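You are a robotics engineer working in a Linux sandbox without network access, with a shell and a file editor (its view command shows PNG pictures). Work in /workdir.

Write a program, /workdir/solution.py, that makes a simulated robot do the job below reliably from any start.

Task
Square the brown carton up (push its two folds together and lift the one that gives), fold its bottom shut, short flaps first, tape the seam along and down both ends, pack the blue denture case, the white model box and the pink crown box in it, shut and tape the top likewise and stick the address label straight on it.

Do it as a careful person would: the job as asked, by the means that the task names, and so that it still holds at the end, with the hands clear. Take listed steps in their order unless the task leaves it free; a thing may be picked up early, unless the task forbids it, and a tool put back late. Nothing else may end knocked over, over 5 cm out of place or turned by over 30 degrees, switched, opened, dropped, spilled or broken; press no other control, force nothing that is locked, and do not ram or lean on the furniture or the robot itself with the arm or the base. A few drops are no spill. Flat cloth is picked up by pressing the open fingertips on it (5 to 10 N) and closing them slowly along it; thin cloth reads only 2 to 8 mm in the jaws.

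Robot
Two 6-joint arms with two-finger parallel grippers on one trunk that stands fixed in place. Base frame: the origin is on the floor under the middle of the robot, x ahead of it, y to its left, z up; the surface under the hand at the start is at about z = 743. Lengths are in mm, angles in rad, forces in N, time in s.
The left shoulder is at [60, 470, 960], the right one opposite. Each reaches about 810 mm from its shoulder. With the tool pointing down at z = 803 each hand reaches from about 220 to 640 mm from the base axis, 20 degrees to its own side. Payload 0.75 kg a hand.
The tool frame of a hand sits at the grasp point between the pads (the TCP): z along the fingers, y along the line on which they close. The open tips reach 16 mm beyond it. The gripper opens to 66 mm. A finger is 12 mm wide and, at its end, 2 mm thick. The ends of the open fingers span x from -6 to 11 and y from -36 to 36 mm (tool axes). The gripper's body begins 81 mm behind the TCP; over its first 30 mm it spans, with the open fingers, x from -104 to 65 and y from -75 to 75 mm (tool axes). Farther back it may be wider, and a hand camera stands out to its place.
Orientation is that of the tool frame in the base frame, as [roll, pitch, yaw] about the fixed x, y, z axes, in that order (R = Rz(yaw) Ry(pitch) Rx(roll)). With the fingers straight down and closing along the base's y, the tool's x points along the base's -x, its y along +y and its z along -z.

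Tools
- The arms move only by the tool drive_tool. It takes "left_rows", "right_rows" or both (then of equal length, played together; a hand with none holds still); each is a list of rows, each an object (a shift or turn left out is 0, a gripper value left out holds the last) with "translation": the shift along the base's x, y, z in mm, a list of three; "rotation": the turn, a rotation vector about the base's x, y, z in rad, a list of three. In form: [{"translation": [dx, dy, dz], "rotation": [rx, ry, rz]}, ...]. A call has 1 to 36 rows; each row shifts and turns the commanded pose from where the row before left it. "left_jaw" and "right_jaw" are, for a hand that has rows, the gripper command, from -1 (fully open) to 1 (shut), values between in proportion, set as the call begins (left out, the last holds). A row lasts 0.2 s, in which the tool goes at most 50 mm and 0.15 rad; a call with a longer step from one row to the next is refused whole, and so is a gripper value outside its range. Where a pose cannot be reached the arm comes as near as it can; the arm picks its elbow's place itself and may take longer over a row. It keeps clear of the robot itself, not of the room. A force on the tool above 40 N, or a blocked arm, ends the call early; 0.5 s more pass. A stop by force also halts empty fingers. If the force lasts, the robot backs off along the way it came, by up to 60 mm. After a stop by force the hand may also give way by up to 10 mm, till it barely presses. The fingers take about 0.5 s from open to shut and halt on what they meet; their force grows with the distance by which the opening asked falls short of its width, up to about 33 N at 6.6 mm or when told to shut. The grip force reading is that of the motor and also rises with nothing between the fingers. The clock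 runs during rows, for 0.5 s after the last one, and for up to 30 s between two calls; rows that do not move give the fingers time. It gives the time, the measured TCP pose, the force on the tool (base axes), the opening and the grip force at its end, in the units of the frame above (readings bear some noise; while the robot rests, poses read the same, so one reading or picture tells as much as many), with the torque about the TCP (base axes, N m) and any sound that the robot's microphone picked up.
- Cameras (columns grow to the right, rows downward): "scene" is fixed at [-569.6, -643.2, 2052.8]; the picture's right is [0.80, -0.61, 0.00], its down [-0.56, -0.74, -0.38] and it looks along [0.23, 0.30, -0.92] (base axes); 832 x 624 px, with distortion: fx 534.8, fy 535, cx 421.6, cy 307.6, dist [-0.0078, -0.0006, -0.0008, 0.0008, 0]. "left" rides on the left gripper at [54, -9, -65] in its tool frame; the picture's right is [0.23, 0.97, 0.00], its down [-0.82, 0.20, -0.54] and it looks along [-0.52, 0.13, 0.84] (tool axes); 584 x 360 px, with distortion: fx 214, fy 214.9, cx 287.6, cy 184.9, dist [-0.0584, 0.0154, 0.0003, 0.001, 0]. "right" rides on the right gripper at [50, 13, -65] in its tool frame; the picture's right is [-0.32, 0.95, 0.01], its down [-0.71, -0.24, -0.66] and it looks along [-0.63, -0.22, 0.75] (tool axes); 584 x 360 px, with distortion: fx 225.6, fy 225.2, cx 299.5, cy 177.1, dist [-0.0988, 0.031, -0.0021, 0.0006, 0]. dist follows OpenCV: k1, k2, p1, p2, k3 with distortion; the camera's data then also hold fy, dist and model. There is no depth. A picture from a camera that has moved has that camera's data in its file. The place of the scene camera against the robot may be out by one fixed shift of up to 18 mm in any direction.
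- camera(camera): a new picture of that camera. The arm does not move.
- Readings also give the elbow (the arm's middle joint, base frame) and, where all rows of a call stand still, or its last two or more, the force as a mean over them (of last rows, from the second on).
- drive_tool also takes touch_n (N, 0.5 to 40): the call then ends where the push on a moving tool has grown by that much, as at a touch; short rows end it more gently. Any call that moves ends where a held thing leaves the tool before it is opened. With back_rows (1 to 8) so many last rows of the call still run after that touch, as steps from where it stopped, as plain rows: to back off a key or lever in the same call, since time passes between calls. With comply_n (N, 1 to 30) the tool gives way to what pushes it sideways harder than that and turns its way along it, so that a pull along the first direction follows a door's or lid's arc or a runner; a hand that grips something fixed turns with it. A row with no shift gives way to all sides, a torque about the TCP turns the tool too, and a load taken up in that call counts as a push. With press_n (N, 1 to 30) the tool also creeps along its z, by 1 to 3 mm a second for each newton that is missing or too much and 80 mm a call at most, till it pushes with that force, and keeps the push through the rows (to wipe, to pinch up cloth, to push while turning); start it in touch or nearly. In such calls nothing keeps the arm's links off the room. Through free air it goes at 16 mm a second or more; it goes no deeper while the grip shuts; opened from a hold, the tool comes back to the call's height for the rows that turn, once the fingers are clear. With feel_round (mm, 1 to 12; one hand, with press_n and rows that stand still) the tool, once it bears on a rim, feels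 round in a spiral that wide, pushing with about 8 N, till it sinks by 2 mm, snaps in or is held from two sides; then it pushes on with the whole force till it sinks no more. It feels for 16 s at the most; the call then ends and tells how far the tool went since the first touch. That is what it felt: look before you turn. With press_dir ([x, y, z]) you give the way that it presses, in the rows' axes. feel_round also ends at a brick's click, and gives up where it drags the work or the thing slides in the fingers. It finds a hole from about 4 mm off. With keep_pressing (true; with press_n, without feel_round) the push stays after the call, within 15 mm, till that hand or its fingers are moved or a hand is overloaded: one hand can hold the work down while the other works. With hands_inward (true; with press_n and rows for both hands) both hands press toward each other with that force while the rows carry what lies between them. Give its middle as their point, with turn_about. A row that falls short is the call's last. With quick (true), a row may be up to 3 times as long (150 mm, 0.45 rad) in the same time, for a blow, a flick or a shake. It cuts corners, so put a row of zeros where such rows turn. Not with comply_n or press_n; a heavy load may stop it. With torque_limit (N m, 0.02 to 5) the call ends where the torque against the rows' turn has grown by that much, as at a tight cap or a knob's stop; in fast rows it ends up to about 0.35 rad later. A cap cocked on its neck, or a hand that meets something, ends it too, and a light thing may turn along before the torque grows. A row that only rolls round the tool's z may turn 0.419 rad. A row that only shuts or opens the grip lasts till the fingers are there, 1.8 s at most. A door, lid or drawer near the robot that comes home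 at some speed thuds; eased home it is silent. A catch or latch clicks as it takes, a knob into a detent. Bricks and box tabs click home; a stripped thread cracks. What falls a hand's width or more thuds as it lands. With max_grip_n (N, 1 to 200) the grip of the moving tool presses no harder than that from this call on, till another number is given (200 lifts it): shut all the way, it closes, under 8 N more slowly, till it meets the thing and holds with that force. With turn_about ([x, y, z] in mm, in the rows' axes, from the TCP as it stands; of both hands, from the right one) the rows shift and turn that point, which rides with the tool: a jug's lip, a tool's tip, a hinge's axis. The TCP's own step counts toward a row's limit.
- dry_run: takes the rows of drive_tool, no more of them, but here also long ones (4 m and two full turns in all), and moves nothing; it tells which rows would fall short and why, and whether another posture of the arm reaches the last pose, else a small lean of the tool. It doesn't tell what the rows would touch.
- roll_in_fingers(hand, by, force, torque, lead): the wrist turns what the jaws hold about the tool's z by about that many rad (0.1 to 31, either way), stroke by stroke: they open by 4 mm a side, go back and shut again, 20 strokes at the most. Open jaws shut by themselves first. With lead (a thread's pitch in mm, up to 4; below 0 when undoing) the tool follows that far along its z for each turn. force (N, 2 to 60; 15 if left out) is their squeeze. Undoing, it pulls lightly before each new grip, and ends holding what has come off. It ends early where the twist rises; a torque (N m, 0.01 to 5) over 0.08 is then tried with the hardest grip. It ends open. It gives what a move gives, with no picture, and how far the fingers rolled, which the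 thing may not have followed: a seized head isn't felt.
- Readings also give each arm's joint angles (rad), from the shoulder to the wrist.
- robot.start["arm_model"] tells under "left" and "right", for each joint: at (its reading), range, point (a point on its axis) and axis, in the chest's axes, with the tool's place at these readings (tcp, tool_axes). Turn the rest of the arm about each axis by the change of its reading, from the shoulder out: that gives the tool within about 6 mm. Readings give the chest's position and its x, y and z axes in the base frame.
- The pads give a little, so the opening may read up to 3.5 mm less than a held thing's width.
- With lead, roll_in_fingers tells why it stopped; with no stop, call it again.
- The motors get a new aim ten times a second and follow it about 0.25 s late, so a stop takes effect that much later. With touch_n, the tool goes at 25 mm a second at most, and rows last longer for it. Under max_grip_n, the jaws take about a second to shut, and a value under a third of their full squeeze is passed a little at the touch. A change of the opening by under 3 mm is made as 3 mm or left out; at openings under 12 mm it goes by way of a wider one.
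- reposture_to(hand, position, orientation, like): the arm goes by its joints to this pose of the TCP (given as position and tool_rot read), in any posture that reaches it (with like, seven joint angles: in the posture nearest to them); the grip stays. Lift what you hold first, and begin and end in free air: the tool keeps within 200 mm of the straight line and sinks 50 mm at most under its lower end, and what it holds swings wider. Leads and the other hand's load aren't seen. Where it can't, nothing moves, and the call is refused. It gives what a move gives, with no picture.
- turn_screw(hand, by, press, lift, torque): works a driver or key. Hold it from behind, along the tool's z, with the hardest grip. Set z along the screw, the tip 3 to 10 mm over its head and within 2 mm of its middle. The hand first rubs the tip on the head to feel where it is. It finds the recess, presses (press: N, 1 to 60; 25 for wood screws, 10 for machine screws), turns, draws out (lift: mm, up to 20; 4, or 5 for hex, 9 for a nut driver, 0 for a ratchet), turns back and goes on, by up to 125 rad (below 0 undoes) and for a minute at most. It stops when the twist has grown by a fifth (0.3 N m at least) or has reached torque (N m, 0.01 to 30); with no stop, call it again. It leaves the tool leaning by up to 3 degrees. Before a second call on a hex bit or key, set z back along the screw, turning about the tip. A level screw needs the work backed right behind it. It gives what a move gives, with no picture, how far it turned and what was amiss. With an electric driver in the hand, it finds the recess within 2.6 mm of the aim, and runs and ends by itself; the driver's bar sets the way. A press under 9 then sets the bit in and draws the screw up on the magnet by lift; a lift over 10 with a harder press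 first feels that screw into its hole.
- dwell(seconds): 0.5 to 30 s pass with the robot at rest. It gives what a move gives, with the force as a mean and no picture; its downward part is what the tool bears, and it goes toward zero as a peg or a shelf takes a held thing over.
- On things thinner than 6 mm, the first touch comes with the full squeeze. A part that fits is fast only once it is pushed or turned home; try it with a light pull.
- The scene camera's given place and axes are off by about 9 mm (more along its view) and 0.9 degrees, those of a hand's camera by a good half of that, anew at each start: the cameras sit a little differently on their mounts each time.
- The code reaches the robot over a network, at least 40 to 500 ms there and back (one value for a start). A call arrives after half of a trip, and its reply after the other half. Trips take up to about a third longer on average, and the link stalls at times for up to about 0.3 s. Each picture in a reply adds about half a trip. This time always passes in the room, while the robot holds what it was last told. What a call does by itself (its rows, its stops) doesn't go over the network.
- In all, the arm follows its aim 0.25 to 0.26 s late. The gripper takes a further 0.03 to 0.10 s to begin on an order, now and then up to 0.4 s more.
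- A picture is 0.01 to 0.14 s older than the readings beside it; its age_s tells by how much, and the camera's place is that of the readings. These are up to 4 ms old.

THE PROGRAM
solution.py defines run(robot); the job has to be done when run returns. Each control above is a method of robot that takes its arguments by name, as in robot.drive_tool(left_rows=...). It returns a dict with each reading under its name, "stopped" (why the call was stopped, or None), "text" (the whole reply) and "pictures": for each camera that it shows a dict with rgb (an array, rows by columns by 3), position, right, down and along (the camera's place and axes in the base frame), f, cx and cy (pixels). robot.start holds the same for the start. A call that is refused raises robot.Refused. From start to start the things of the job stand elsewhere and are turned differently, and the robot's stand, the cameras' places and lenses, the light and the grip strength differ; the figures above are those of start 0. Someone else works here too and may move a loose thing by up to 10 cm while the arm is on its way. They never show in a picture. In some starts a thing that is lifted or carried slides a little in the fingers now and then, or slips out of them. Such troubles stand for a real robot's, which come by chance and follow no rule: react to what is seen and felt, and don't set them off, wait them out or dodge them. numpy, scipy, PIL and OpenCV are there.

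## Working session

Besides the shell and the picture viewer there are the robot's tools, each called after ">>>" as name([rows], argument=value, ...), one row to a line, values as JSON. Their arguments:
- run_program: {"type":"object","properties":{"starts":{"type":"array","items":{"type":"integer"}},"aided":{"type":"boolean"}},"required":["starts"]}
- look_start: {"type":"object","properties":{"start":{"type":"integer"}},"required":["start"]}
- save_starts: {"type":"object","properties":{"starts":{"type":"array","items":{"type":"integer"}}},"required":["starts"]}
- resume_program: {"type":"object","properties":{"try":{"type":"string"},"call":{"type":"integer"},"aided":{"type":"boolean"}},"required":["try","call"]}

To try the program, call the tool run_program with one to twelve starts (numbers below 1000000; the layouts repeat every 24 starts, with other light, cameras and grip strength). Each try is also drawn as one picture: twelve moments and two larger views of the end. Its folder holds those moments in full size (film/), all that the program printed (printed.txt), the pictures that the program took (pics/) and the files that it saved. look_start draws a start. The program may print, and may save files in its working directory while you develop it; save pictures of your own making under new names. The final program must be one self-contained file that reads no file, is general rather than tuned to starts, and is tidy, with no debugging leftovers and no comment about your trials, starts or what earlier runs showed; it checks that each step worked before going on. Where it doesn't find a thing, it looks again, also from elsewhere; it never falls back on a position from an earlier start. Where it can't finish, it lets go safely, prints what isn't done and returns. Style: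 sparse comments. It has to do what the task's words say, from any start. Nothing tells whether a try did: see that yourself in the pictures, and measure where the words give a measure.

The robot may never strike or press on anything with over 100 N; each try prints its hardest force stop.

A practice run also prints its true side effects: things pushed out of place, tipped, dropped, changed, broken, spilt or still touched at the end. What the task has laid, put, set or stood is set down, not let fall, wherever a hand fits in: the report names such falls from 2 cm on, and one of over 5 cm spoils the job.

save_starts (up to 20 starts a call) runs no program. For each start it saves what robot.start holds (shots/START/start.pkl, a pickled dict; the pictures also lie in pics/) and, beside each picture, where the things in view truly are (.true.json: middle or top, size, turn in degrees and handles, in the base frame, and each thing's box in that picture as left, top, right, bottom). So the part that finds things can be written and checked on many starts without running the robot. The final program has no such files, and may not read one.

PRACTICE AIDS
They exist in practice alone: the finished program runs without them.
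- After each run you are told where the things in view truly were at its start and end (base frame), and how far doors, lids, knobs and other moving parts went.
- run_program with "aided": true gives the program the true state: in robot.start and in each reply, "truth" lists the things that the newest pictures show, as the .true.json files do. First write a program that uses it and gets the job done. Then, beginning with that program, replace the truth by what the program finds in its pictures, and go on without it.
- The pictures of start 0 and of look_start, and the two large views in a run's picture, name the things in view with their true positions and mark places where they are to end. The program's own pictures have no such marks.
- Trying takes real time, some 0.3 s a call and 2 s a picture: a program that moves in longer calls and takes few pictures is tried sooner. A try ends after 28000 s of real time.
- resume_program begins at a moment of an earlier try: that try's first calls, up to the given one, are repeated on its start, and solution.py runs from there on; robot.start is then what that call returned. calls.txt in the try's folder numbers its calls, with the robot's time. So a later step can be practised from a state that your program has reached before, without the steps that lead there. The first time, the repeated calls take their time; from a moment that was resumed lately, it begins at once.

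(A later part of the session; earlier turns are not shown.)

>>> run_program(starts=[258,259,260,261,262,263,264,265,266,267,268,269])

```text
start 258: the program ran to its end; ended at 1872 s after 1013 calls; force stops 0; side effects: none; picture: runs/103_start258/film.png
truly, at the start (base frame, mm): brown carton middle [334.0, -60.0, 745.0], turned -90.0 degrees; blue denture case middle [317.0, 208.0, 763.0], turned 6.0 degrees; brown carton inside top [294.0, -60.0, 817.0], turned -90.0 degrees; white model box middle [407.0, 152.0, 767.0], turned -106.0 degrees; pink crown box middle [550.0, 4.0, 756.0], turned -110.0 degrees; address label middle [624.0, 180.0, 818.0], turned -94.0 degrees; brown carton back wall middle [334.0, -200.0, 754.0], turned to 178.0 degrees (shut 90.0, open 0.0); brown carton back bottom flap middle [253.0, -200.0, 754.0], turned to 0.0 degrees (shut 90.0, open 0.0); brown carton left wall middle [334.0, -30.0, 751.0], turned to 2.0 degrees (shut 90.0, open 0.0); brown carton back top flap middle [415.0, -200.0, 754.0], turned to 0.0 degrees (shut 90.0, open 0.0); brown carton front bottom flap middle [253.0, -60.0, 745.0], turned to 0.0 degrees (shut 90.0, open 0.0); brown carton left bottom flap middle [257.0, -30.0, 751.0], turned to 0.0 degrees (shut 90.0, open 0.0); brown carton front top flap middle [415.0, -60.0, 745.0], turned to 0.0 degrees (shut 90.0, open 0.0); brown carton left top flap middle [411.0, -30.0, 751.0], turned to 0.0 degrees (shut 90.0, open 0.0); red tape gun middle [486.0, -374.0, 772.0], turned 7.0 degrees; new pink lower denture middle [457.0, 400.0, 753.0], turned -99.0 degrees
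truly, at the end (base frame, mm): brown carton middle [445.0, -115.0, 791.0], turned -87.0 degrees; address label middle [396.0, -118.0, 838.0], turned -176.0 degrees; blue upper cast middle [477.0, 539.0, 842.0], turned -92.0 degrees; white felt cone middle [264.0, -522.0, 767.0], turned 93.0 degrees; brass thumb nut middle [533.0, 484.0, 866.0], turned -92.0 degrees; blue felt cone middle [272.0, -454.0, 759.0], turned 139.0 degrees; articulator top plate middle [500.0, 538.0, 861.0], turned -92.0 degrees; pink upper denture middle [471.0, 539.0, 815.0], turned -92.0 degrees; yellow mop wheel middle [323.0, -529.0, 749.0], turned 98.0 degrees; grey felt cone middle [291.0, -584.0, 763.0], turned 84.0 degrees; cracked brown lower denture middle [471.0, 539.0, 795.0], turned -92.0 degrees; brass thumb nut middle [537.0, 589.0, 866.0], turned -92.0 degrees; black brush wheel middle [391.0, -474.0, 749.0], turned 124.0 degrees; new pink lower denture middle [457.0, 400.0, 753.0], turned -99.0 degrees; articulator frame middle [489.0, 539.0, 807.0], turned -92.0 degrees; red tape gun middle [481.0, -373.0, 772.0], turned 8.0 degrees
truly, parts that move: brown carton back wall turns from 90 (shut) to 0 (open) degrees: 178 at the start, 45 to 178 on the way, 90.9 at the end; brown carton back bottom flap turns from 90 (shut) to 0 (open) degrees: 0 at the start, 0 to 90.4 on the way, 90 at the end; brown carton left wall turns from 90 (shut) to 0 (open) degrees: 2 at the start, 2 to 135 on the way, 89.1 at the end; brown carton back top flap turns from 90 (shut) to 0 (open) degrees: 0 at the start, -1 to 90.3 on the way, 90.3 at the end; brown carton front bottom flap turns from 90 (shut) to 0 (open) degrees: 0 at the start, 0 to 90.3 on the way, 90 at the end; brown carton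 left bottom flap turns from 90 (shut) to 0 (open) degrees: 0 at the start, 0 to 102.7 on the way, 89.7 at the end; brown carton front top flap turns from 90 (shut) to 0 (open) degrees: 0 at the start, -0.9 to 90.4 on the way, 90.3 at the end; brown carton left top flap turns from 90 (shut) to 0 (open) degrees: 0 at the start, 0 to 100.7 on the way, 90 at the end
Setback: the blue denture case is not where it was.

start 259: the program ran to its end; ended at 1937 s after 1068 calls; force stops 0; side effects: none; picture: runs/103_start259/film.png
truly, at the start (base frame, mm): brown carton middle [418.0, -67.0, 744.0], turned -51.0 degrees; blue denture case middle [302.0, 126.0, 762.0], turned 101.0 degrees; brown carton inside top [387.0, -92.0, 816.0], turned -51.0 degrees; white model box middle [392.0, 160.0, 766.0], turned -10.0 degrees; pink crown box middle [489.0, 236.0, 755.0], turned 5.0 degrees; address label middle [649.0, 194.0, 818.0], turned -55.0 degrees; brown carton left bottom flap middle [339.0, -92.0, 750.0], turned to 0.0 degrees (shut 90.0, open 0.0); brown carton left top flap middle [459.0, 5.0, 750.0], turned to 0.0 degrees (shut 90.0, open 0.0); brown carton left wall middle [399.0, -43.0, 750.0], turned to 2.0 degrees (shut 90.0, open 0.0); brown carton front bottom flap middle [355.0, -118.0, 744.0], turned to 0.0 degrees (shut 90.0, open 0.0); new pink lower denture middle [396.0, 347.0, 752.0], turned -132.0 degrees; brown carton front top flap middle [481.0, -16.0, 744.0], turned to 0.0 degrees (shut 90.0, open 0.0); brown carton back bottom flap middle [443.0, -227.0, 753.0], turned to 0.0 degrees (shut 90.0, open 0.0); brown carton back wall middle [506.0, -176.0, 753.0], turned to 178.0 degrees (shut 90.0, open 0.0); brown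 carton right bottom flap middle [465.0, -248.0, 747.0], turned to -0.0 degrees (shut 90.0, open 0.0); brass thumb nut middle [455.0, 489.0, 861.0], turned -72.0 degrees
truly, at the end (base frame, mm): brown carton middle [471.0, -131.0, 790.0], turned -92.0 degrees; address label middle [418.0, -131.0, 837.0], turned 178.0 degrees; blue upper cast middle [386.0, 521.0, 838.0], turned -73.0 degrees; articulator top plate middle [407.0, 527.0, 857.0], turned -72.0 degrees; brass thumb nut middle [455.0, 489.0, 861.0], turned -72.0 degrees; brass thumb nut middle [424.0, 586.0, 861.0], turned -72.0 degrees; pink upper denture middle [381.0, 519.0, 812.0], turned -72.0 degrees; cracked brown lower denture middle [381.0, 519.0, 793.0], turned -72.0 degrees; articulator frame middle [398.0, 524.0, 804.0], turned -72.0 degrees; blue felt cone middle [429.0, -498.0, 758.0], turned 63.0 degrees; white felt cone middle [435.0, -592.0, 766.0], turned 90.0 degrees; new pink lower denture middle [396.0, 347.0, 752.0], turned -132.0 degrees; black brush wheel middle [496.0, -483.0, 748.0], turned 98.0 degrees; brown carton right top flap middle [397.0, -196.0, 832.0], turned to 90.0 degrees (shut 90.0, open 0.0); grey felt cone middle [477.0, -617.0, 762.0], turned 103.0 degrees; brown carton right wall middle [396.0, -232.0, 790.0], turned to 89.2 degrees (shut 90.0, open 0.0)
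truly, parts that move: brown carton left bottom flap turns from 90 (shut) to 0 (open) degrees: 0 at the start, 0 to 102.4 on the way, 89.7 at the end; brown carton left top flap turns from 90 (shut) to 0 (open) degrees: 0 at the start, 0 to 103 on the way, 90 at the end; brown carton left wall turns from 90 (shut) to 0 (open) degrees: 2 at the start, 2 to 135 on the way, 89.2 at the end; brown carton front bottom flap turns from 90 (shut) to 0 (open) degrees: 0 at the start, 0 to 90.3 on the way, 90 at the end; brown carton front top flap turns from 90 (shut) to 0 (open) degrees: 0 at the start, -0.8 to 90.3 on the way, 90.3 at the end; brown carton back bottom flap turns from 90 (shut) to 0 (open) degrees: 0 at the start, -0.3 to 90.3 on the way, 90 at the end; brown carton back wall turns from 90 (shut) to 0 (open) degrees: 178 at the start, 45 to 178 on the way, 90.8 at the end; brown carton right bottom flap turns from 90 (shut) to 0 (open) degrees: -0 at the start, -0 to 104.4 on the way, 89.7 at the end

start 260: the program ran to its end; ended at 1932 s after 1058 calls; force stops 0; side effects: none; picture: runs/103_start260/film.png
truly, at the start (base frame, mm): brown carton middle [423.0, -114.0, 745.0], turned -76.0 degrees; blue denture case middle [400.0, 194.0, 763.0], turned -76.0 degrees; brown carton inside top [385.0, -123.0, 817.0], turned -76.0 degrees; white model box middle [302.0, 18.0, 768.0], turned -12.0 degrees; pink crown box middle [417.0, 38.0, 757.0], turned 2.0 degrees; address label middle [548.0, 149.0, 818.0], turned -76.0 degrees; brown carton left bottom flap middle [341.0, -103.0, 751.0], turned to 0.0 degrees (shut 90.0, open 0.0); brown carton front bottom flap middle [344.0, -133.0, 745.0], turned to 0.0 degrees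 (shut 90.0, open 0.0); brown carton left wall middle [416.0, -85.0, 751.0], turned to 2.0 degrees (shut 90.0, open 0.0); brown carton back bottom flap middle [378.0, -269.0, 754.0], turned to 0.0 degrees (shut 90.0, open 0.0); new pink lower denture middle [356.0, 308.0, 753.0], turned -86.0 degrees; brown carton back wall middle [457.0, -250.0, 754.0], turned to 178.0 degrees (shut 90.0, open 0.0); brown carton left top flap middle [491.0, -66.0, 751.0], turned to 0.0 degrees (shut 90.0, open 0.0); brown carton front top flap middle [502.0, -94.0, 745.0], turned to 0.0 degrees (shut 90.0, open 0.0); label feeder middle [574.0, 155.0, 781.0], turned -76.0 degrees; brass thumb nut middle [418.0, 427.0, 856.0], turned -67.0 degrees
truly, at the end (base frame, mm): brown carton middle [452.0, -189.0, 791.0], turned -87.0 degrees; address label middle [404.0, -193.0, 838.0], turned -177.0 degrees; brass thumb nut middle [380.0, 517.0, 856.0], turned -67.0 degrees; articulator top plate middle [370.0, 459.0, 852.0], turned -67.0 degrees; blue upper cast middle [350.0, 452.0, 834.0], turned -67.0 degrees; brass thumb nut middle [418.0, 427.0, 856.0], turned -67.0 degrees; pink upper denture middle [345.0, 449.0, 809.0], turned -67.0 degrees; cracked brown lower denture middle [345.0, 449.0, 791.0], turned -67.0 degrees; articulator frame middle [361.0, 456.0, 802.0], turned -67.0 degrees; red tape gun middle [460.0, -469.0, 791.0], turned 17.0 degrees; brown carton right top flap middle [383.0, -259.0, 832.0], turned to 90.0 degrees (shut 90.0, open 0.0); blue felt cone middle [423.0, -538.0, 759.0], turned 50.0 degrees; brown carton right wall middle [385.0, -295.0, 791.0], turned to 89.2 degrees (shut 90.0, open 0.0); white felt cone middle [421.0, -617.0, 767.0], turned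 92.0 degrees; red scrap tray middle [334.0, 649.0, 754.0], turned -115.0 degrees; new pink lower denture middle [356.0, 308.0, 753.0], turned -86.0 degrees
truly, parts that move: brown carton left bottom flap turns from 90 (shut) to 0 (open) degrees: 0 at the start, 0 to 104.2 on the way, 89.7 at the end; brown carton front bottom flap turns from 90 (shut) to 0 (open) degrees: 0 at the start, -0.7 to 90.3 on the way, 90 at the end; brown carton left wall turns from 90 (shut) to 0 (open) degrees: 2 at the start, 2 to 135 on the way, 89.2 at the end; brown carton back bottom flap turns from 90 (shut) to 0 (open) degrees: 0 at the start, -1 to 90.3 on the way, 90 at the end; brown carton back wall turns from 90 (shut) to 0 (open) degrees: 178 at the start, 45 to 178 on the way, 90.8 at the end; brown carton left top flap turns from 90 (shut) to 0 (open) degrees: 0 at the start, 0 to 100.1 on the way, 90 at the end; brown carton front top flap turns from 90 (shut) to 0 (open) degrees: 0 at the start, -3.2 to 90.4 on the way, 90.3 at the end; brown carton back top flap turns from 90 (shut) to 0 (open) degrees: 0 at the start, -1.4 to 90.3 on the way, 90.3 at the end
Setback: a thing has slipped out of the right hand.
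Setback: the tape gun is not where it was.

start 261: the program ran to its end; ended at 2377 s after 1115 calls; force stops 0; side effects: none; picture: runs/103_start261/film.png
truly, at the start (base frame, mm): brown carton middle [381.0, 22.0, 742.0], turned -83.0 degrees; blue denture case middle [352.0, 198.0, 758.0], turned -76.0 degrees; brown carton inside top [341.0, 17.0, 813.0], turned -83.0 degrees; white model box middle [481.0, 266.0, 762.0], turned -61.0 degrees; pink crown box middle [438.0, 197.0, 752.0], turned -176.0 degrees; address label middle [633.0, 148.0, 815.0], turned -113.0 degrees; brass thumb nut middle [533.0, 488.0, 854.0], turned -147.0 degrees; articulator top plate middle [556.0, 542.0, 850.0], turned -147.0 degrees; blue upper cast middle [545.0, 559.0, 832.0], turned -147.0 degrees; new pink lower denture middle [523.0, 413.0, 750.0], turned -145.0 degrees; brass thumb nut middle [615.0, 541.0, 854.0], turned -147.0 degrees; pink upper denture middle [541.0, 564.0, 807.0], turned -147.0 degrees; cracked brown lower denture middle [541.0, 564.0, 788.0], turned -147.0 degrees; articulator frame middle [550.0, 550.0, 799.0], turned -147.0 degrees; brown carton back bottom flap middle [317.0, -127.0, 751.0], turned to 0.0 degrees (shut 90.0, open 0.0); brown carton front bottom flap middle [300.0, 12.0, 742.0], turned to 0.0 degrees (shut 90.0, open 0.0)
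truly, at the end (base frame, mm): brown carton middle [510.0, -80.0, 787.0], turned -76.0 degrees; address label middle [463.0, -94.0, 835.0], turned -166.0 degrees; white felt cone middle [350.0, -504.0, 765.0], turned 89.0 degrees; brass thumb nut middle [533.0, 488.0, 854.0], turned -147.0 degrees; blue felt cone middle [368.0, -422.0, 757.0], turned 116.0 degrees; grey felt cone middle [319.0, -582.0, 761.0], turned 103.0 degrees; yellow mop wheel middle [425.0, -552.0, 746.0], turned 101.0 degrees; black brush wheel middle [444.0, -461.0, 746.0], turned 136.0 degrees; articulator top plate middle [556.0, 542.0, 850.0], turned -147.0 degrees; blue upper cast middle [545.0, 559.0, 832.0], turned -147.0 degrees; pink upper denture middle [541.0, 564.0, 807.0], turned -147.0 degrees; cracked brown lower denture middle [541.0, 564.0, 788.0], turned -147.0 degrees; new pink lower denture middle [523.0, 413.0, 750.0], turned -145.0 degrees; red tape gun middle [469.0, -300.0, 769.0], turned -2.0 degrees; orange towel middle [470.0, -684.0, 761.0], its own corners [[427.0, -629.0, 790.0], [378.0, -707.0, 759.0], [579.0, -788.0, 772.0], [621.0, -634.0, 788.0]], 38% lying open; articulator frame middle [550.0, 550.0, 799.0], turned -147.0 degrees
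truly, parts that move: brown carton back bottom flap turns from 90 (shut) to 0 (open) degrees: 0 at the start, -0.5 to 90.3 on the way, 90 at the end; brown carton front bottom flap turns from 90 (shut) to 0 (open) degrees: 0 at the start, -0.2 to 90.3 on the way, 90 at the end; brown carton left bottom flap turns from 90 (shut) to 0 (open) degrees: 0 at the start, 0 to 112.4 on the way, 89.7 at the end; brown carton left wall turns from 90 (shut) to 0 (open) degrees: 2 at the start, 2 to 135 on the way, 89.1 at the end; brown carton left top flap turns from 90 (shut) to 0 (open) degrees: 0 at the start, 0 to 106.1 on the way, 89.9 at the end; brown carton front top flap turns from 90 (shut) to 0 (open) degrees: 0 at the start, -0.7 to 90.3 on the way, 90.2 at the end; brown carton right bottom flap turns from 90 (shut) to 0 (open) degrees: -0 at the start, -0 to 103.7 on the way, 89.7 at the end; brown carton back wall turns from 90 (shut) to 0 (open) degrees: 178 at the start, 45 to 178 on the way, 90.9 at the end

start 262: the program ran to its end; ended at 1778 s after 939 calls; force stops 0; side effects: none; picture: runs/103_start262/film.png
truly, at the start (base frame, mm): brown carton middle [425.0, 26.0, 732.0], turned -72.0 degrees; blue denture case middle [333.0, 254.0, 749.0], turned -98.0 degrees; brown carton inside top [387.0, 14.0, 804.0], turned -72.0 degrees; white model box middle [421.0, 238.0, 752.0], turned 172.0 degrees; pink crown box middle [562.0, 271.0, 742.0], turned 80.0 degrees; address label middle [691.0, 229.0, 805.0], turned -100.0 degrees; brass thumb nut middle [565.0, 537.0, 856.0], turned -107.0 degrees; new pink lower denture middle [504.0, 436.0, 741.0], turned -91.0 degrees; articulator top plate middle [546.0, 599.0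, 851.0], turned -107.0 degrees; brown carton front bottom flap middle [347.0, 1.0, 732.0], turned to 0.0 degrees (shut 90.0, open 0.0); brown carton left bottom flap middle [342.0, 31.0, 738.0], turned to 0.0 degrees (shut 90.0, open 0.0); blue upper cast middle [524.0, 606.0, 832.0], turned -107.0 degrees; brown carton back bottom flap middle [391.0, -132.0, 741.0], turned to 0.0 degrees (shut 90.0, open 0.0); brown carton left wall middle [415.0, 55.0, 738.0], turned to 2.0 degrees (shut 90.0, open 0.0); pink upper denture middle [518.0, 607.0, 804.0], turned -107.0 degrees; brown carton back wall middle [468.0, -107.0, 741.0], turned to 178.0 degrees (shut 90.0, open 0.0)
truly, at the end (base frame, mm): brown carton middle [452.0, -53.0, 777.0], turned -81.0 degrees; address label middle [404.0, -62.0, 825.0], turned -171.0 degrees; white felt cone middle [310.0, -473.0, 754.0], turned 83.0 degrees; grey felt cone middle [297.0, -525.0, 750.0], turned 135.0 degrees; blue felt cone middle [341.0, -405.0, 746.0], turned 101.0 degrees; brass thumb nut middle [565.0, 537.0, 856.0], turned -107.0 degrees; blue upper cast middle [524.0, 606.0, 832.0], turned -107.0 degrees; yellow mop wheel middle [423.0, -495.0, 736.0], turned 62.0 degrees; black brush wheel middle [415.0, -424.0, 736.0], turned 88.0 degrees; articulator top plate middle [546.0, 599.0, 851.0], turned -107.0 degrees; pink upper denture middle [518.0, 607.0, 804.0], turned -107.0 degrees; cracked brown lower denture middle [518.0, 607.0, 783.0], turned -107.0 degrees; orange towel middle [435.0, -654.0, 752.0], its own corners [[363.0, -613.0, 754.0], [308.0, -687.0, 775.0], [537.0, -741.0, 771.0], [579.0, -569.0, 776.0]], 37% lying open; new pink lower denture middle [504.0, 436.0, 741.0], turned -91.0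 degrees; brass thumb nut middle [596.0, 640.0, 856.0], turned -107.0 degrees; red tape gun middle [434.0, -295.0, 759.0], turned 16.0 degrees
truly, parts that move: brown carton front bottom flap turns from 90 (shut) to 0 (open) degrees: 0 at the start, -1 to 90.3 on the way, 90 at the end; brown carton left bottom flap turns from 90 (shut) to 0 (open) degrees: 0 at the start, 0 to 111.6 on the way, 89.7 at the end; brown carton back bottom flap turns from 90 (shut) to 0 (open) degrees: 0 at the start, 0 to 90.3 on the way, 90 at the end; brown carton left wall turns from 90 (shut) to 0 (open) degrees: 2 at the start, 2 to 135 on the way, 89.1 at the end; brown carton back wall turns from 90 (shut) to 0 (open) degrees: 178 at the start, 45 to 178 on the way, 90.9 at the end; brown carton left top flap turns from 90 (shut) to 0 (open) degrees: 0 at the start, 0 to 106.2 on the way, 90 at the end; brown carton front top flap turns from 90 (shut) to 0 (open) degrees: 0 at the start, -0.3 to 90.3 on the way, 90.3 at the end; brown carton back top flap turns from 90 (shut) to 0 (open) degrees: 0 at the start, -1.1 to 90.3 on the way, 90.3 at the end

start 263: the program ran to its end; ended at 2088 s after 1037 calls; force stops 0; side effects: none; picture: runs/103_start263/film.png
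truly, at the start (base frame, mm): brown carton middle [443.0, -69.0, 736.0], turned -93.0 degrees; blue denture case middle [424.0, 166.0, 755.0], turned 91.0 degrees; brown carton inside top [403.0, -67.0, 808.0], turned -93.0 degrees; white model box middle [335.0, 161.0, 757.0], turned -89.0 degrees; pink crown box middle [551.0, 151.0, 747.0], turned -74.0 degrees; address label middle [633.0, 153.0, 810.0], turned -87.0 degrees; brown carton left bottom flap middle [367.0, -35.0, 743.0], turned to 0.0 degrees (shut 90.0, open 0.0); brown carton front bottom flap middle [362.0, -64.0, 736.0], turned to 0.0 degrees (shut 90.0, open 0.0); brown carton left wall middle [445.0, -39.0, 743.0], turned to 2.0 degrees (shut 90.0, open 0.0); brown carton back bottom flap middle [353.0, -204.0, 745.0], turned to 0.0 degrees (shut 90.0, open 0.0); brown carton back wall middle [435.0, -209.0, 745.0], turned to 178.0 degrees (shut 90.0, open 0.0); brown carton left top flap middle [522.0, -44.0, 743.0], turned to 0.0 degrees (shut 90.0, open 0.0); brown carton front top flap middle [524.0, -74.0, 736.0], turned to 0.0 degrees (shut 90.0, open 0.0); brown carton back top flap middle [516.0, -214.0, 745.0], turned to 0.0 degrees (shut 90.0, open 0.0); new pink lower denture middle [464.0, 367.0, 744.0], turned -130.0 degrees; red tape gun middle [586.0, -326.0, 764.0], turned 49.0 degrees
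truly, at the end (base frame, mm): brown carton middle [490.0, -146.0, 782.0], turned -95.0 degrees; address label middle [442.0, -143.0, 830.0], turned 175.0 degrees; cracked brown lower denture middle [473.0, 507.0, 783.0], turned -86.0 degrees; blue felt cone middle [405.0, -466.0, 750.0], turned 149.0 degrees; white felt cone middle [434.0, -534.0, 758.0], turned 151.0 degrees; articulator frame middle [490.0, 508.0, 794.0], turned -86.0 degrees; black brush wheel middle [494.0, -514.0, 740.0], turned 110.0 degrees; brown carton right top flap middle [413.0, -206.0, 824.0], turned to 90.0 degrees (shut 90.0, open 0.0); brown carton right wall middle [410.0, -242.0, 782.0], turned to 89.5 degrees (shut 90.0, open 0.0); grey felt cone middle [481.0, -614.0, 754.0], turned 77.0 degrees; yellow mop wheel middle [527.0, -592.0, 740.0], turned 101.0 degrees; brown carton back top flap middle [383.0, -138.0, 828.0], turned to 90.3 degrees (shut 90.0, open 0.0); brown carton front top flap middle [455.0, -143.0, 828.0], turned to 90.3 degrees (shut 90.0, open 0.0); brown carton back wall middle [347.0, -135.0, 782.0], turned to 90.5 degrees (shut 90.0, open 0.0)
truly, parts that move: brown carton left bottom flap turns from 90 (shut) to 0 (open) degrees: 0 at the start, 0 to 117.6 on the way, 89.7 at the end; brown carton front bottom flap turns from 90 (shut) to 0 (open) degrees: 0 at the start, 0 to 90.3 on the way, 90 at the end; brown carton left wall turns from 90 (shut) to 0 (open) degrees: 2 at the start, 2 to 135 on the way, 89.5 at the end; brown carton back bottom flap turns from 90 (shut) to 0 (open) degrees: 0 at the start, 0 to 90.4 on the way, 90 at the end; brown carton back wall turns from 90 (shut) to 0 (open) degrees: 178 at the start, 45 to 178 on the way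, 90.5 at the end; brown carton left top flap turns from 90 (shut) to 0 (open) degrees: 0 at the start, 0 to 102.9 on the way, 90 at the end; brown carton front top flap turns from 90 (shut) to 0 (open) degrees: 0 at the start, -0.8 to 90.4 on the way, 90.3 at the end; brown carton back top flap turns from 90 (shut) to 0 (open) degrees: 0 at the start, -1.1 to 90.3 on the way, 90.3 at the end
Setback: the blue denture case is not where it was.

start 264: the program ran to its end; ended at 2132 s after 965 calls; force stops 0; side effects: none; picture: runs/103_start264/film.png
truly, at the start (base frame, mm): brown carton middle [358.0, -178.0, 745.0], turned -73.0 degrees; blue denture case middle [456.0, 15.0, 762.0], turned -166.0 degrees; brown carton inside top [320.0, -190.0, 817.0], turned -73.0 degrees; white model box middle [444.0, 138.0, 767.0], turned 128.0 degrees; pink crown box middle [596.0, -65.0, 756.0], turned -136.0 degrees; address label middle [598.0, 67.0, 819.0], turned -82.0 degrees; brown carton left top flap middle [423.0, -126.0, 751.0], turned to 0.0 degrees (shut 90.0, open 0.0); brown carton left wall middle [349.0, -149.0, 751.0], turned to 2.0 degrees (shut 90.0, open 0.0); brown carton back wall middle [400.0, -312.0, 754.0], turned to 178.0 degrees (shut 90.0, open 0.0); brown carton left bottom flap middle [275.0, -172.0, 751.0], turned to 0.0 degrees (shut 90.0, open 0.0); brown carton front top flap middle [436.0, -154.0, 745.0], turned to 0.0 degrees (shut 90.0, open 0.0); brown carton front bottom flap middle [281.0, -202.0, 745.0], turned to 0.0 degrees (shut 90.0, open 0.0); new pink lower denture middle [413.0, 259.0, 753.0], turned -132.0 degrees; brown carton back bottom flap middle [322.0, -336.0, 754.0], turned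 to 0.0 degrees (shut 90.0, open 0.0); brown carton back top flap middle [477.0, -288.0, 754.0], turned to 0.0 degrees (shut 90.0, open 0.0); brown carton right wall middle [409.0, -341.0, 748.0], turned to 2.0 degrees (shut 90.0, open 0.0)
truly, at the end (base frame, mm): brown carton middle [453.0, -122.0, 791.0], turned -86.0 degrees; address label middle [404.0, -129.0, 838.0], turned -175.0 degrees; blue upper cast middle [443.0, 430.0, 836.0], turned -91.0 degrees; brass thumb nut middle [498.0, 478.0, 859.0], turned -91.0 degrees; articulator top plate middle [464.0, 429.0, 854.0], turned -91.0 degrees; pink upper denture middle [438.0, 429.0, 811.0], turned -91.0 degrees; brass thumb nut middle [497.0, 379.0, 859.0], turned -91.0 degrees; cracked brown lower denture middle [438.0, 429.0, 792.0], turned -91.0 degrees; blue felt cone middle [315.0, -619.0, 760.0], turned 55.0 degrees; black brush wheel middle [373.0, -594.0, 749.0], turned 143.0 degrees; articulator frame middle [454.0, 429.0, 803.0], turned -91.0 degrees; white felt cone middle [373.0, -662.0, 767.0], turned 87.0 degrees; brown carton right top flap middle [387.0, -195.0, 833.0], turned to 90.0 degrees (shut 90.0, open 0.0); grey felt cone middle [335.0, -707.0, 763.0], turned 102.0 degrees; brown carton right wall middle [390.0, -230.0, 791.0], turned to 89.3 degrees (shut 90.0, open 0.0); red tape gun middle [525.0, -455.0, 772.0], turned 19.0 degrees
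truly, parts that move: brown carton left top flap turns from 90 (shut) to 0 (open) degrees: 0 at the start, 0 to 103.8 on the way, 90 at the end; brown carton left wall turns from 90 (shut) to 0 (open) degrees: 2 at the start, 2 to 135 on the way, 89.3 at the end; brown carton back wall turns from 90 (shut) to 0 (open) degrees: 178 at the start, 45 to 178 on the way, 90.7 at the end; brown carton left bottom flap turns from 90 (shut) to 0 (open) degrees: 0 at the start, 0 to 104 on the way, 89.7 at the end; brown carton front top flap turns from 90 (shut) to 0 (open) degrees: 0 at the start, -1.1 to 90.3 on the way, 90.3 at the end; brown carton front bottom flap turns from 90 (shut) to 0 (open) degrees: 0 at the start, 0 to 90.3 on the way, 90 at the end; brown carton back bottom flap turns from 90 (shut) to 0 (open) degrees: 0 at the start, -0.3 to 90.3 on the way, 90 at the end; brown carton back top flap turns from 90 (shut) to 0 (open) degrees: 0 at the start, -1.3 to 90.3 on the way, 90.3 at the end

start 265: the program ran to its end; ended at 2015 s after 980 calls; force stops 0; side effects: none; picture: runs/103_start265/film.png
truly, at the start (base frame, mm): brown carton middle [405.0, -149.0, 746.0], turned -49.0 degrees; blue denture case middle [324.0, 67.0, 764.0], turned -82.0 degrees; brown carton inside top [375.0, -175.0, 818.0], turned -49.0 degrees; white model box middle [480.0, 21.0, 767.0], turned 13.0 degrees; pink crown box middle [402.0, 121.0, 756.0], turned 167.0 degrees; address label middle [619.0, 74.0, 819.0], turned -82.0 degrees; brown carton left bottom flap middle [327.0, -177.0, 752.0], turned to 0.0 degrees (shut 90.0, open 0.0); brown carton left wall middle [386.0, -126.0, 752.0], turned to 2.0 degrees (shut 90.0,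 open 0.0); brown carton front bottom flap middle [344.0, -202.0, 746.0], turned to 0.0 degrees (shut 90.0, open 0.0); brown carton left top flap middle [444.0, -75.0, 752.0], turned to 0.0 degrees (shut 90.0, open 0.0); brown carton back bottom flap middle [436.0, -308.0, 755.0], turned to 0.0 degrees (shut 90.0, open 0.0); brown carton back wall middle [497.0, -254.0, 755.0], turned to 178.0 degrees (shut 90.0, open 0.0); brown carton front top flap middle [467.0, -95.0, 746.0], turned to 0.0 degrees (shut 90.0, open 0.0); brown carton back top flap middle [559.0, -201.0, 755.0], turned to 0.0 degrees (shut 90.0, open 0.0); new pink lower denture middle [442.0, 280.0, 755.0], turned -87.0 degrees; brass thumb nut middle [463.0, 362.0, 867.0], turned -122.0 degrees
truly, at the end (base frame, mm): brown carton middle [429.0, -137.0, 792.0], turned -91.0 degrees; white model box middle [379.0, -179.0, 774.0], turned 1.0 degrees; pink crown box middle [396.0, -91.0, 804.0], turned 88.0 degrees; address label middle [619.0, 74.0, 819.0], turned -82.0 degrees; brown carton right top flap middle [356.0, -203.0, 835.0], turned to 86.9 degrees (shut 90.0, open 0.0); brown carton left top flap middle [359.0, -70.0, 836.0], turned to 86.2 degrees (shut 90.0, open 0.0); brown carton right wall middle [356.0, -238.0, 792.0], turned to 89.5 degrees (shut 90.0, open 0.0); brown carton left wall middle [359.0, -35.0, 792.0], turned to 89.5 degrees (shut 90.0, open 0.0); brown carton back top flap middle [312.0, -136.0, 861.0], turned to 48.4 degrees (shut 90.0, open 0.0); brown carton front top flap middle [406.0, -137.0, 865.0], turned to 40.4 degrees (shut 90.0, open 0.0); brass thumb nut middle [463.0, 362.0, 867.0], turned -122.0 degrees; new pink lower denture middle [442.0,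 280.0, 755.0], turned -87.0 degrees; brown carton back wall middle [286.0, -136.0, 792.0], turned to 90.5 degrees (shut 90.0, open 0.0); black brush wheel middle [407.0, -592.0, 750.0], turned 76.0 degrees; blue felt cone middle [348.0, -636.0, 761.0], turned 93.0 degrees; articulator top plate middle [461.0, 425.0, 863.0], turned -122.0 degrees
truly, parts that move: brown carton left bottom flap turns from 90 (shut) to 0 (open) degrees: 0 at the start, 0 to 103.4 on the way, 89.7 at the end; brown carton left wall turns from 90 (shut) to 0 (open) degrees: 2 at the start, 2 to 135 on the way, 89.5 at the end; brown carton front bottom flap turns from 90 (shut) to 0 (open) degrees: 0 at the start, 0 to 90.3 on the way, 90 at the end; brown carton left top flap turns from 90 (shut) to 0 (open) degrees: 0 at the start, 0 to 102.9 on the way, 86.2 at the end; brown carton back bottom flap turns from 90 (shut) to 0 (open) degrees: 0 at the start, -0.2 to 90.4 on the way, 90 at the end; brown carton back wall turns from 90 (shut) to 0 (open) degrees: 178 at the start, 45 to 178 on the way, 90.5 at the end; brown carton front top flap turns from 90 (shut) to 0 (open) degrees: 0 at the start, -1.7 to 84.3 on the way, 40.4 at the end; brown carton back top flap turns from 90 (shut) to 0 (open) degrees: 0 at the start, -0.7 to 90.2 on the way, 48.4 at the end
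Setback: a thing has slipped out of the right hand.
Setback: the work is out of reach of the right arm.
Setback: a thing has slipped out of the right hand.
Setback: the work is out of reach of the right arm.
Setback: the work is out of reach of the right arm.
Setback: the work is out of reach of the right arm.
Setback: the work is out of reach of the right arm.
Setback: the work is out of reach of the right arm.
Setback: the work is out of reach of the right arm.
Setback: the work is out of reach of the right arm.
980 FAILED tape the tape does not cover the seam ['tape:2020']

start 266: the program ran to its end; ended at 4223 s after 2053 calls; force stops 6, the hardest at 51 N; side effects: none; picture: runs/103_start266/film.png
truly, at the start (base frame, mm): brown carton middle [392.0, 21.0, 734.0], turned -68.0 degrees; blue denture case middle [333.0, 179.0, 753.0], turned -154.0 degrees; brown carton inside top [355.0, 6.0, 806.0], turned -68.0 degrees; white model box middle [402.0, 317.0, 754.0], turned 158.0 degrees; pink crown box middle [442.0, 241.0, 744.0], turned 8.0 degrees; address label middle [517.0, 247.0, 807.0], turned -84.0 degrees; brass thumb nut middle [447.0, 530.0, 849.0], turned -109.0 degrees; new pink lower denture middle [398.0, 425.0, 742.0], turned -61.0 degrees; label feeder middle [543.0, 250.0, 770.0], turned -84.0 degrees; articulator top plate middle [431.0, 588.0, 844.0], turned -109.0 degrees; blue upper cast middle [411.0, 596.0, 826.0], turned -109.0 degrees; pink upper denture middle [406.0, 597.0, 800.0], turned -109.0 degrees; brass thumb nut middle [479.0, 625.0, 849.0], turned -109.0 degrees; cracked brown lower denture middle [406.0, 597.0, 782.0], turned -109.0 degrees; articulator frame middle [422.0, 592.0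, 793.0], turned -109.0 degrees; brown carton left bottom flap middle [309.0, 19.0, 740.0], turned to 0.0 degrees (shut 90.0, open 0.0)
truly, at the end (base frame, mm): brown carton middle [425.0, -30.0, 780.0], turned -80.0 degrees; white model box middle [382.0, -85.0, 761.0], turned 11.0 degrees; pink crown box middle [381.0, -1.0, 792.0], turned -170.0 degrees; address label middle [517.0, 247.0, 807.0], turned -84.0 degrees; brown carton left top flap middle [344.0, 22.0, 824.0], turned to 86.2 degrees (shut 90.0, open 0.0); brown carton right top flap middle [366.0, -108.0, 823.0], turned to 87.0 degrees (shut 90.0, open 0.0); brown carton left wall middle [337.0, 57.0, 780.0], turned to 89.5 degrees (shut 90.0, open 0.0); brown carton right wall middle [373.0, -143.0, 780.0], turned to 89.5 degrees (shut 90.0, open 0.0); blue felt cone middle [401.0, -398.0, 748.0], turned 97.0 degrees; brown carton back top flap middle [311.0, -51.0, 849.0], turned to 48.7 degrees (shut 90.0, open 0.0); brown carton front top flap middle [403.0, -34.0, 852.0], turned to 40.6 degrees (shut 90.0, open 0.0); black brush wheel middle [430.0, -470.0, 738.0], turned 118.0 degrees; label feeder middle [543.0, 250.0, 770.0], turned -84.0 degrees; red tape gun middle [522.0, -157.0, 782.0], turned 21.0 degrees; brown carton back wall middle [284.0, -56.0, 780.0], turned to 90.5 degrees (shut 90.0, open 0.0); new pink lower denture middle [398.0, 425.0, 742.0], turned -61.0 degrees
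truly, parts that move: brown carton left bottom flap turns from 90 (shut) to 0 (open) degrees: 0 at the start, 0 to 102.6 on the way, 89.7 at the end; brown carton left top flap turns from 90 (shut) to 0 (open) degrees: 0 at the start, 0 to 102.7 on the way, 86.2 at the end; brown carton left wall turns from 90 (shut) to 0 (open) degrees: 2 at the start, 2 to 135 on the way, 89.5 at the end; brown carton front bottom flap turns from 90 (shut) to 0 (open) degrees: 0 at the start, 0 to 90.3 on the way, 89.9 at the end; brown carton front top flap turns from 90 (shut) to 0 (open) degrees: 0 at the start, -0.7 to 87.2 on the way, 40.6 at the end; brown carton back bottom flap turns from 90 (shut) to 0 (open) degrees: 0 at the start, -0.3 to 90.3 on the way, 89.9 at the end; brown carton back wall turns from 90 (shut) to 0 (open) degrees: 178 at the start, 45 to 178 on the way, 90.5 at the end; brown carton back top flap turns from 90 (shut) to 0 (open) degrees: 0 at the start, -2.4 to 90.3 on the way, 48.7 at the end
Setback: a thing has slipped out of the right hand.
Setback: the tape gun is not to be seen.
Setback: the tape gun is not to be seen.
Setback: stopped in row 3 (right hand): the force on the tool passed its limit at 40 N (the readings are from after the stop); the commanded pose is now the measured one.
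Setback: a thing has slipped out of the left hand.
Setback: a thing has slipped out of the right hand.
Setback: the tape gun is not to be seen.
Setback: the tape gun is not to be seen.
Setback: stopped in row 8 (right hand): the force on the tool passed its limit at 40 N (the readings are from after the stop); the commanded pose is now the measured one.
Setback: the tape gun is not to be seen.
Setback: the tape gun is not to be seen.
Setback: the tape gun is not to be seen.
Setback: the tape gun is not to be seen.
Setback: the tape gun is not to be seen.
Setback: the tape gun is not to be seen.
Setback: the tape gun is not to be seen.
Setback: the tape gun is not to be seen.
Setback: the tape gun is not to be seen.
Setback: the tape gun is not to be seen.
Setback: the tape gun is not to be seen.
Setback: the tape gun is not to be seen.
2053 FAILED tape the tape does not cover the seam ['tape:2020']

start 267: the program ran to its end; ended at 2231 s after 1225 calls; force stops 0; side effects: none; picture: runs/103_start267/film.png
truly, at the start (base frame, mm): brown carton middle [384.0, -32.0, 743.0], turned -72.0 degrees; blue denture case middle [373.0, 136.0, 761.0], turned 132.0 degrees; brown carton inside top [347.0, -44.0, 815.0], turned -72.0 degrees; white model box middle [559.0, 181.0, 765.0], turned -59.0 degrees; pink crown box middle [458.0, 172.0, 754.0], turned 147.0 degrees; address label middle [696.0, 163.0, 816.0], turned -87.0 degrees; brown carton back wall middle [428.0, -165.0, 752.0], turned to 178.0 degrees (shut 90.0, open 0.0); brown carton back bottom flap middle [351.0, -190.0, 752.0], turned to 0.0 degrees (shut 90.0, open 0.0); brown carton back top flap middle [506.0, -139.0, 752.0], turned to 0.0 degrees (shut 90.0, open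 0.0); brown carton front bottom flap middle [307.0, -58.0, 743.0], turned to 0.0 degrees (shut 90.0, open 0.0); brown carton left wall middle [375.0, -3.0, 749.0], turned to 2.0 degrees (shut 90.0, open 0.0); brown carton left bottom flap middle [301.0, -28.0, 749.0], turned to 0.0 degrees (shut 90.0, open 0.0); brown carton front top flap middle [461.0, -6.0, 743.0], turned to 0.0 degrees (shut 90.0, open 0.0); brown carton left top flap middle [448.0, 21.0, 749.0], turned to 0.0 degrees (shut 90.0, open 0.0); red tape gun middle [449.0, -366.0, 770.0], turned 13.0 degrees; new pink lower denture middle [524.0, 392.0, 751.0], turned -110.0 degrees
truly, at the end (base frame, mm): brown carton middle [454.0, -120.0, 788.0], turned -87.0 degrees; address label middle [407.0, -123.0, 836.0], turned -178.0 degrees; white felt cone middle [271.0, -507.0, 764.0], turned 79.0 degrees; blue felt cone middle [282.0, -459.0, 757.0], turned 75.0 degrees; black brush wheel middle [335.0, -494.0, 747.0], turned 99.0 degrees; grey felt cone middle [259.0, -577.0, 761.0], turned 109.0 degrees; yellow mop wheel middle [373.0, -563.0, 747.0], turned 106.0 degrees; red tape gun middle [447.0, -367.0, 770.0], turned 14.0 degrees; blue upper cast middle [570.0, 527.0, 833.0], turned -91.0 degrees; pink upper denture middle [564.0, 527.0, 808.0], turned -90.0 degrees; brown carton right top flap middle [385.0, -190.0, 830.0], turned to 89.9 degrees (shut 90.0, open 0.0); brown carton right wall middle [387.0, -226.0, 789.0], turned to 89.3 degrees (shut 90.0, open 0.0); articulator top plate middle [591.0, 526.0, 851.0], turned -90.0 degrees; cracked brown lower denture middle [564.0, 527.0, 790.0], turned -90.0 degrees; brass thumb nut middle [623.0, 477.0, 855.0], turned -90.0 degrees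; orange towel middle [396.0, -703.0, 762.0], its own corners [[364.0, -622.0, 783.0], [294.0, -723.0, 766.0], [507.0, -807.0, 769.0], [521.0, -649.0, 748.0]], 36% lying open
truly, parts that move: brown carton back wall turns from 90 (shut) to 0 (open) degrees: 178 at the start, 45 to 178 on the way, 90.7 at the end; brown carton back bottom flap turns from 90 (shut) to 0 (open) degrees: 0 at the start, -0.2 to 90.4 on the way, 90 at the end; brown carton back top flap turns from 90 (shut) to 0 (open) degrees: 0 at the start, -1.7 to 90.3 on the way, 90.2 at the end; brown carton front bottom flap turns from 90 (shut) to 0 (open) degrees: 0 at the start, 0 to 90.3 on the way, 90 at the end; brown carton left wall turns from 90 (shut) to 0 (open) degrees: 2 at the start, 2 to 135 on the way, 89.3 at the end; brown carton left bottom flap turns from 90 (shut) to 0 (open) degrees: 0 at the start, 0 to 99.8 on the way, 89.7 at the end; brown carton front top flap turns from 90 (shut) to 0 (open) degrees: 0 at the start, -1.2 to 90.4 on the way, 90.3 at the end; brown carton left top flap turns from 90 (shut) to 0 (open) degrees: 0 at the start, 0 to 100.7 on the way, 89.9 at the end

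start 268: the program ran to its end; ended at 1874 s after 985 calls; force stops 0; side effects: none; picture: runs/103_start268/film.png
truly, at the start (base frame, mm): brown carton middle [492.0, -49.0, 743.0], turned -86.0 degrees; blue denture case middle [521.0, 254.0, 760.0], turned -46.0 degrees; brown carton inside top [452.0, -52.0, 815.0], turned -86.0 degrees; white model box middle [466.0, 149.0, 764.0], turned 103.0 degrees; pink crown box middle [558.0, 80.0, 754.0], turned -131.0 degrees; address label middle [661.0, 187.0, 817.0], turned -86.0 degrees; new pink lower denture middle [516.0, 360.0, 752.0], turned -41.0 degrees; brown carton left bottom flap middle [412.0, -25.0, 750.0], turned to 0.0 degrees (shut 90.0, open 0.0); brown carton front bottom flap middle [410.0, -55.0, 743.0], turned to 0.0 degrees (shut 90.0, open 0.0); brown carton back bottom flap middle [420.0, -194.0, 752.0], turned to 0.0 degrees (shut 90.0, open 0.0); brown carton right bottom flap middle [426.0, -224.0, 746.0], turned to -0.0 degrees (shut 90.0, open 0.0); brown carton left wall middle [490.0, -19.0, 750.0], turned to 2.0 degrees (shut 90.0, open 0.0); blue upper cast middle [526.0, 508.0, 841.0], turned -40.0 degrees; pink upper denture middle [523.0, 503.0, 814.0], turned -40.0 degrees; brown carton back wall middle [501.0, -189.0, 752.0], turned to 178.0 degrees (shut 90.0, open 0.0); cracked brown lower denture middle [523.0, 503.0, 794.0], turned -40.0 degrees
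truly, at the end (base frame, mm): brown carton middle [509.0, -110.0, 789.0], turned -81.0 degrees; address label middle [461.0, -120.0, 837.0], turned -170.0 degrees; brass thumb nut middle [524.0, 586.0, 865.0], turned -40.0 degrees; blue upper cast middle [526.0, 508.0, 841.0], turned -40.0 degrees; white felt cone middle [398.0, -549.0, 765.0], turned 38.0 degrees; blue felt cone middle [417.0, -496.0, 758.0], turned 94.0 degrees; articulator top plate middle [541.0, 525.0, 861.0], turned -40.0 degrees; pink upper denture middle [523.0, 503.0, 814.0], turned -40.0 degrees; cracked brown lower denture middle [523.0, 503.0, 794.0], turned -40.0 degrees; grey felt cone middle [417.0, -614.0, 762.0], turned 104.0 degrees; brass thumb nut middle [605.0, 518.0, 865.0], turned -40.0 degrees; yellow mop wheel middle [475.0, -603.0, 747.0], turned 66.0 degrees; articulator frame middle [534.0, 517.0, 806.0], turned -40.0 degrees; black brush wheel middle [522.0, -540.0, 747.0], turned 49.0 degrees; new pink lower denture middle [516.0, 360.0, 752.0], turned -41.0 degrees; brown carton right top flap middle [448.0, -188.0, 831.0], turned to 89.9 degrees (shut 90.0, open 0.0)
truly, parts that move: brown carton left bottom flap turns from 90 (shut) to 0 (open) degrees: 0 at the start, 0 to 109 on the way, 89.7 at the end; brown carton front bottom flap turns from 90 (shut) to 0 (open) degrees: 0 at the start, 0 to 90.2 on the way, 90 at the end; brown carton back bottom flap turns from 90 (shut) to 0 (open) degrees: 0 at the start, 0 to 90.4 on the way, 90 at the end; brown carton right bottom flap turns from 90 (shut) to 0 (open) degrees: -0 at the start, -0 to 103.9 on the way, 89.7 at the end; brown carton left wall turns from 90 (shut) to 0 (open) degrees: 2 at the start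, 2 to 135 on the way, 89.3 at the end; brown carton back wall turns from 90 (shut) to 0 (open) degrees: 178 at the start, 45 to 178 on the way, 90.7 at the end; brown carton left top flap turns from 90 (shut) to 0 (open) degrees: 0 at the start, 0 to 101.7 on the way, 89.9 at the end; brown carton front top flap turns from 90 (shut) to 0 (open) degrees: 0 at the start, -0.9 to 90.3 on the way, 90.2 at the end
Setback: the pink crown box is not where it was.

start 269: the program ran to its end; ended at 2403 s after 1265 calls; force stops 0; side effects: none; picture: runs/103_start269/film.png
truly, at the start (base frame, mm): brown carton middle [443.0, -34.0, 748.0], turned -87.0 degrees; blue denture case middle [515.0, 136.0, 766.0], turned -106.0 degrees; brown carton inside top [403.0, -36.0, 819.0], turned -87.0 degrees; white model box middle [394.0, 172.0, 771.0], turned -88.0 degrees; pink crown box middle [593.0, 104.0, 759.0], turned -155.0 degrees; address label middle [688.0, 146.0, 821.0], turned -74.0 degrees; brown carton back bottom flap middle [369.0, -178.0, 757.0], turned to 0.0 degrees (shut 90.0, open 0.0); brown carton front bottom flap middle [362.0, -38.0, 748.0], turned to 0.0 degrees (shut 90.0, open 0.0); brown carton left bottom flap middle [364.0, -8.0, 754.0], turned to 0.0 degrees (shut 90.0, open 0.0); brown carton back wall middle [450.0, -174.0, 757.0], turned to 178.0 degrees (shut 90.0, open 0.0); brown carton left wall middle [441.0, -4.0, 754.0], turned to 2.0 degrees (shut 90.0, open 0.0); brown carton back top flap middle [531.0, -170.0, 757.0], turned to 0.0 degrees (shut 90.0, open 0.0); brown carton left top flap middle [519.0, 0.0, 754.0], turned to 0.0 degrees (shut 90.0, open 0.0); brown carton front top flap middle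 [524.0, -30.0, 748.0], turned to 0.0 degrees (shut 90.0, open 0.0); red tape gun middle [566.0, -338.0, 775.0], turned 15.0 degrees; new pink lower denture middle [555.0, 370.0, 756.0], turned -56.0 degrees
truly, at the end (base frame, mm): brown carton middle [506.0, -123.0, 793.0], turned -90.0 degrees; address label middle [456.0, -125.0, 841.0], turned 180.0 degrees; white felt cone middle [403.0, -551.0, 770.0], turned 63.0 degrees; blue felt cone middle [457.0, -442.0, 762.0], turned 84.0 degrees; grey felt cone middle [470.0, -561.0, 766.0], turned 51.0 degrees; blue upper cast middle [590.0, 540.0, 838.0], turned -104.0 degrees; black brush wheel middle [523.0, -480.0, 752.0], turned 114.0 degrees; pink upper denture middle [584.0, 541.0, 812.0], turned -104.0 degrees; yellow mop wheel middle [526.0, -552.0, 752.0], turned 99.0 degrees; brown carton right top flap middle [434.0, -190.0, 835.0], turned to 90.0 degrees (shut 90.0, open 0.0); brown carton right wall middle [434.0, -226.0, 793.0], turned to 89.2 degrees (shut 90.0, open 0.0); articulator top plate middle [610.0, 534.0, 856.0], turned -104.0 degrees; cracked brown lower denture middle [584.0, 541.0, 794.0], turned -104.0 degrees; new pink lower denture middle [555.0, 370.0, 756.0], turned -56.0 degrees; brass thumb nut middle [653.0, 574.0, 860.0], turned -104.0 degrees; articulator frame middle [601.0, 537.0, 805.0], turned -104.0 degrees
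truly, parts that move: brown carton back bottom flap turns from 90 (shut) to 0 (open) degrees: 0 at the start, 0 to 90.4 on the way, 90 at the end; brown carton front bottom flap turns from 90 (shut) to 0 (open) degrees: 0 at the start, 0 to 90.3 on the way, 90 at the end; brown carton left bottom flap turns from 90 (shut) to 0 (open) degrees: 0 at the start, 0 to 106.5 on the way, 89.7 at the end; brown carton back wall turns from 90 (shut) to 0 (open) degrees: 178 at the start, 45 to 178 on the way, 90.8 at the end; brown carton left wall turns from 90 (shut) to 0 (open) degrees: 2 at the start, 2 to 135 on the way, 89.2 at the end; brown carton back top flap turns from 90 (shut) to 0 (open) degrees: 0 at the start, -1.5 to 90.3 on the way, 90.3 at the end; brown carton left top flap turns from 90 (shut) to 0 (open) degrees: 0 at the start, 0 to 100.8 on the way, 90 at the end; brown carton front top flap turns from 90 (shut) to 0 (open) degrees: 0 at the start, -1.1 to 90.4 on the way, 90.3 at the end
Setback: a finger has landed on the pink crown box.
```

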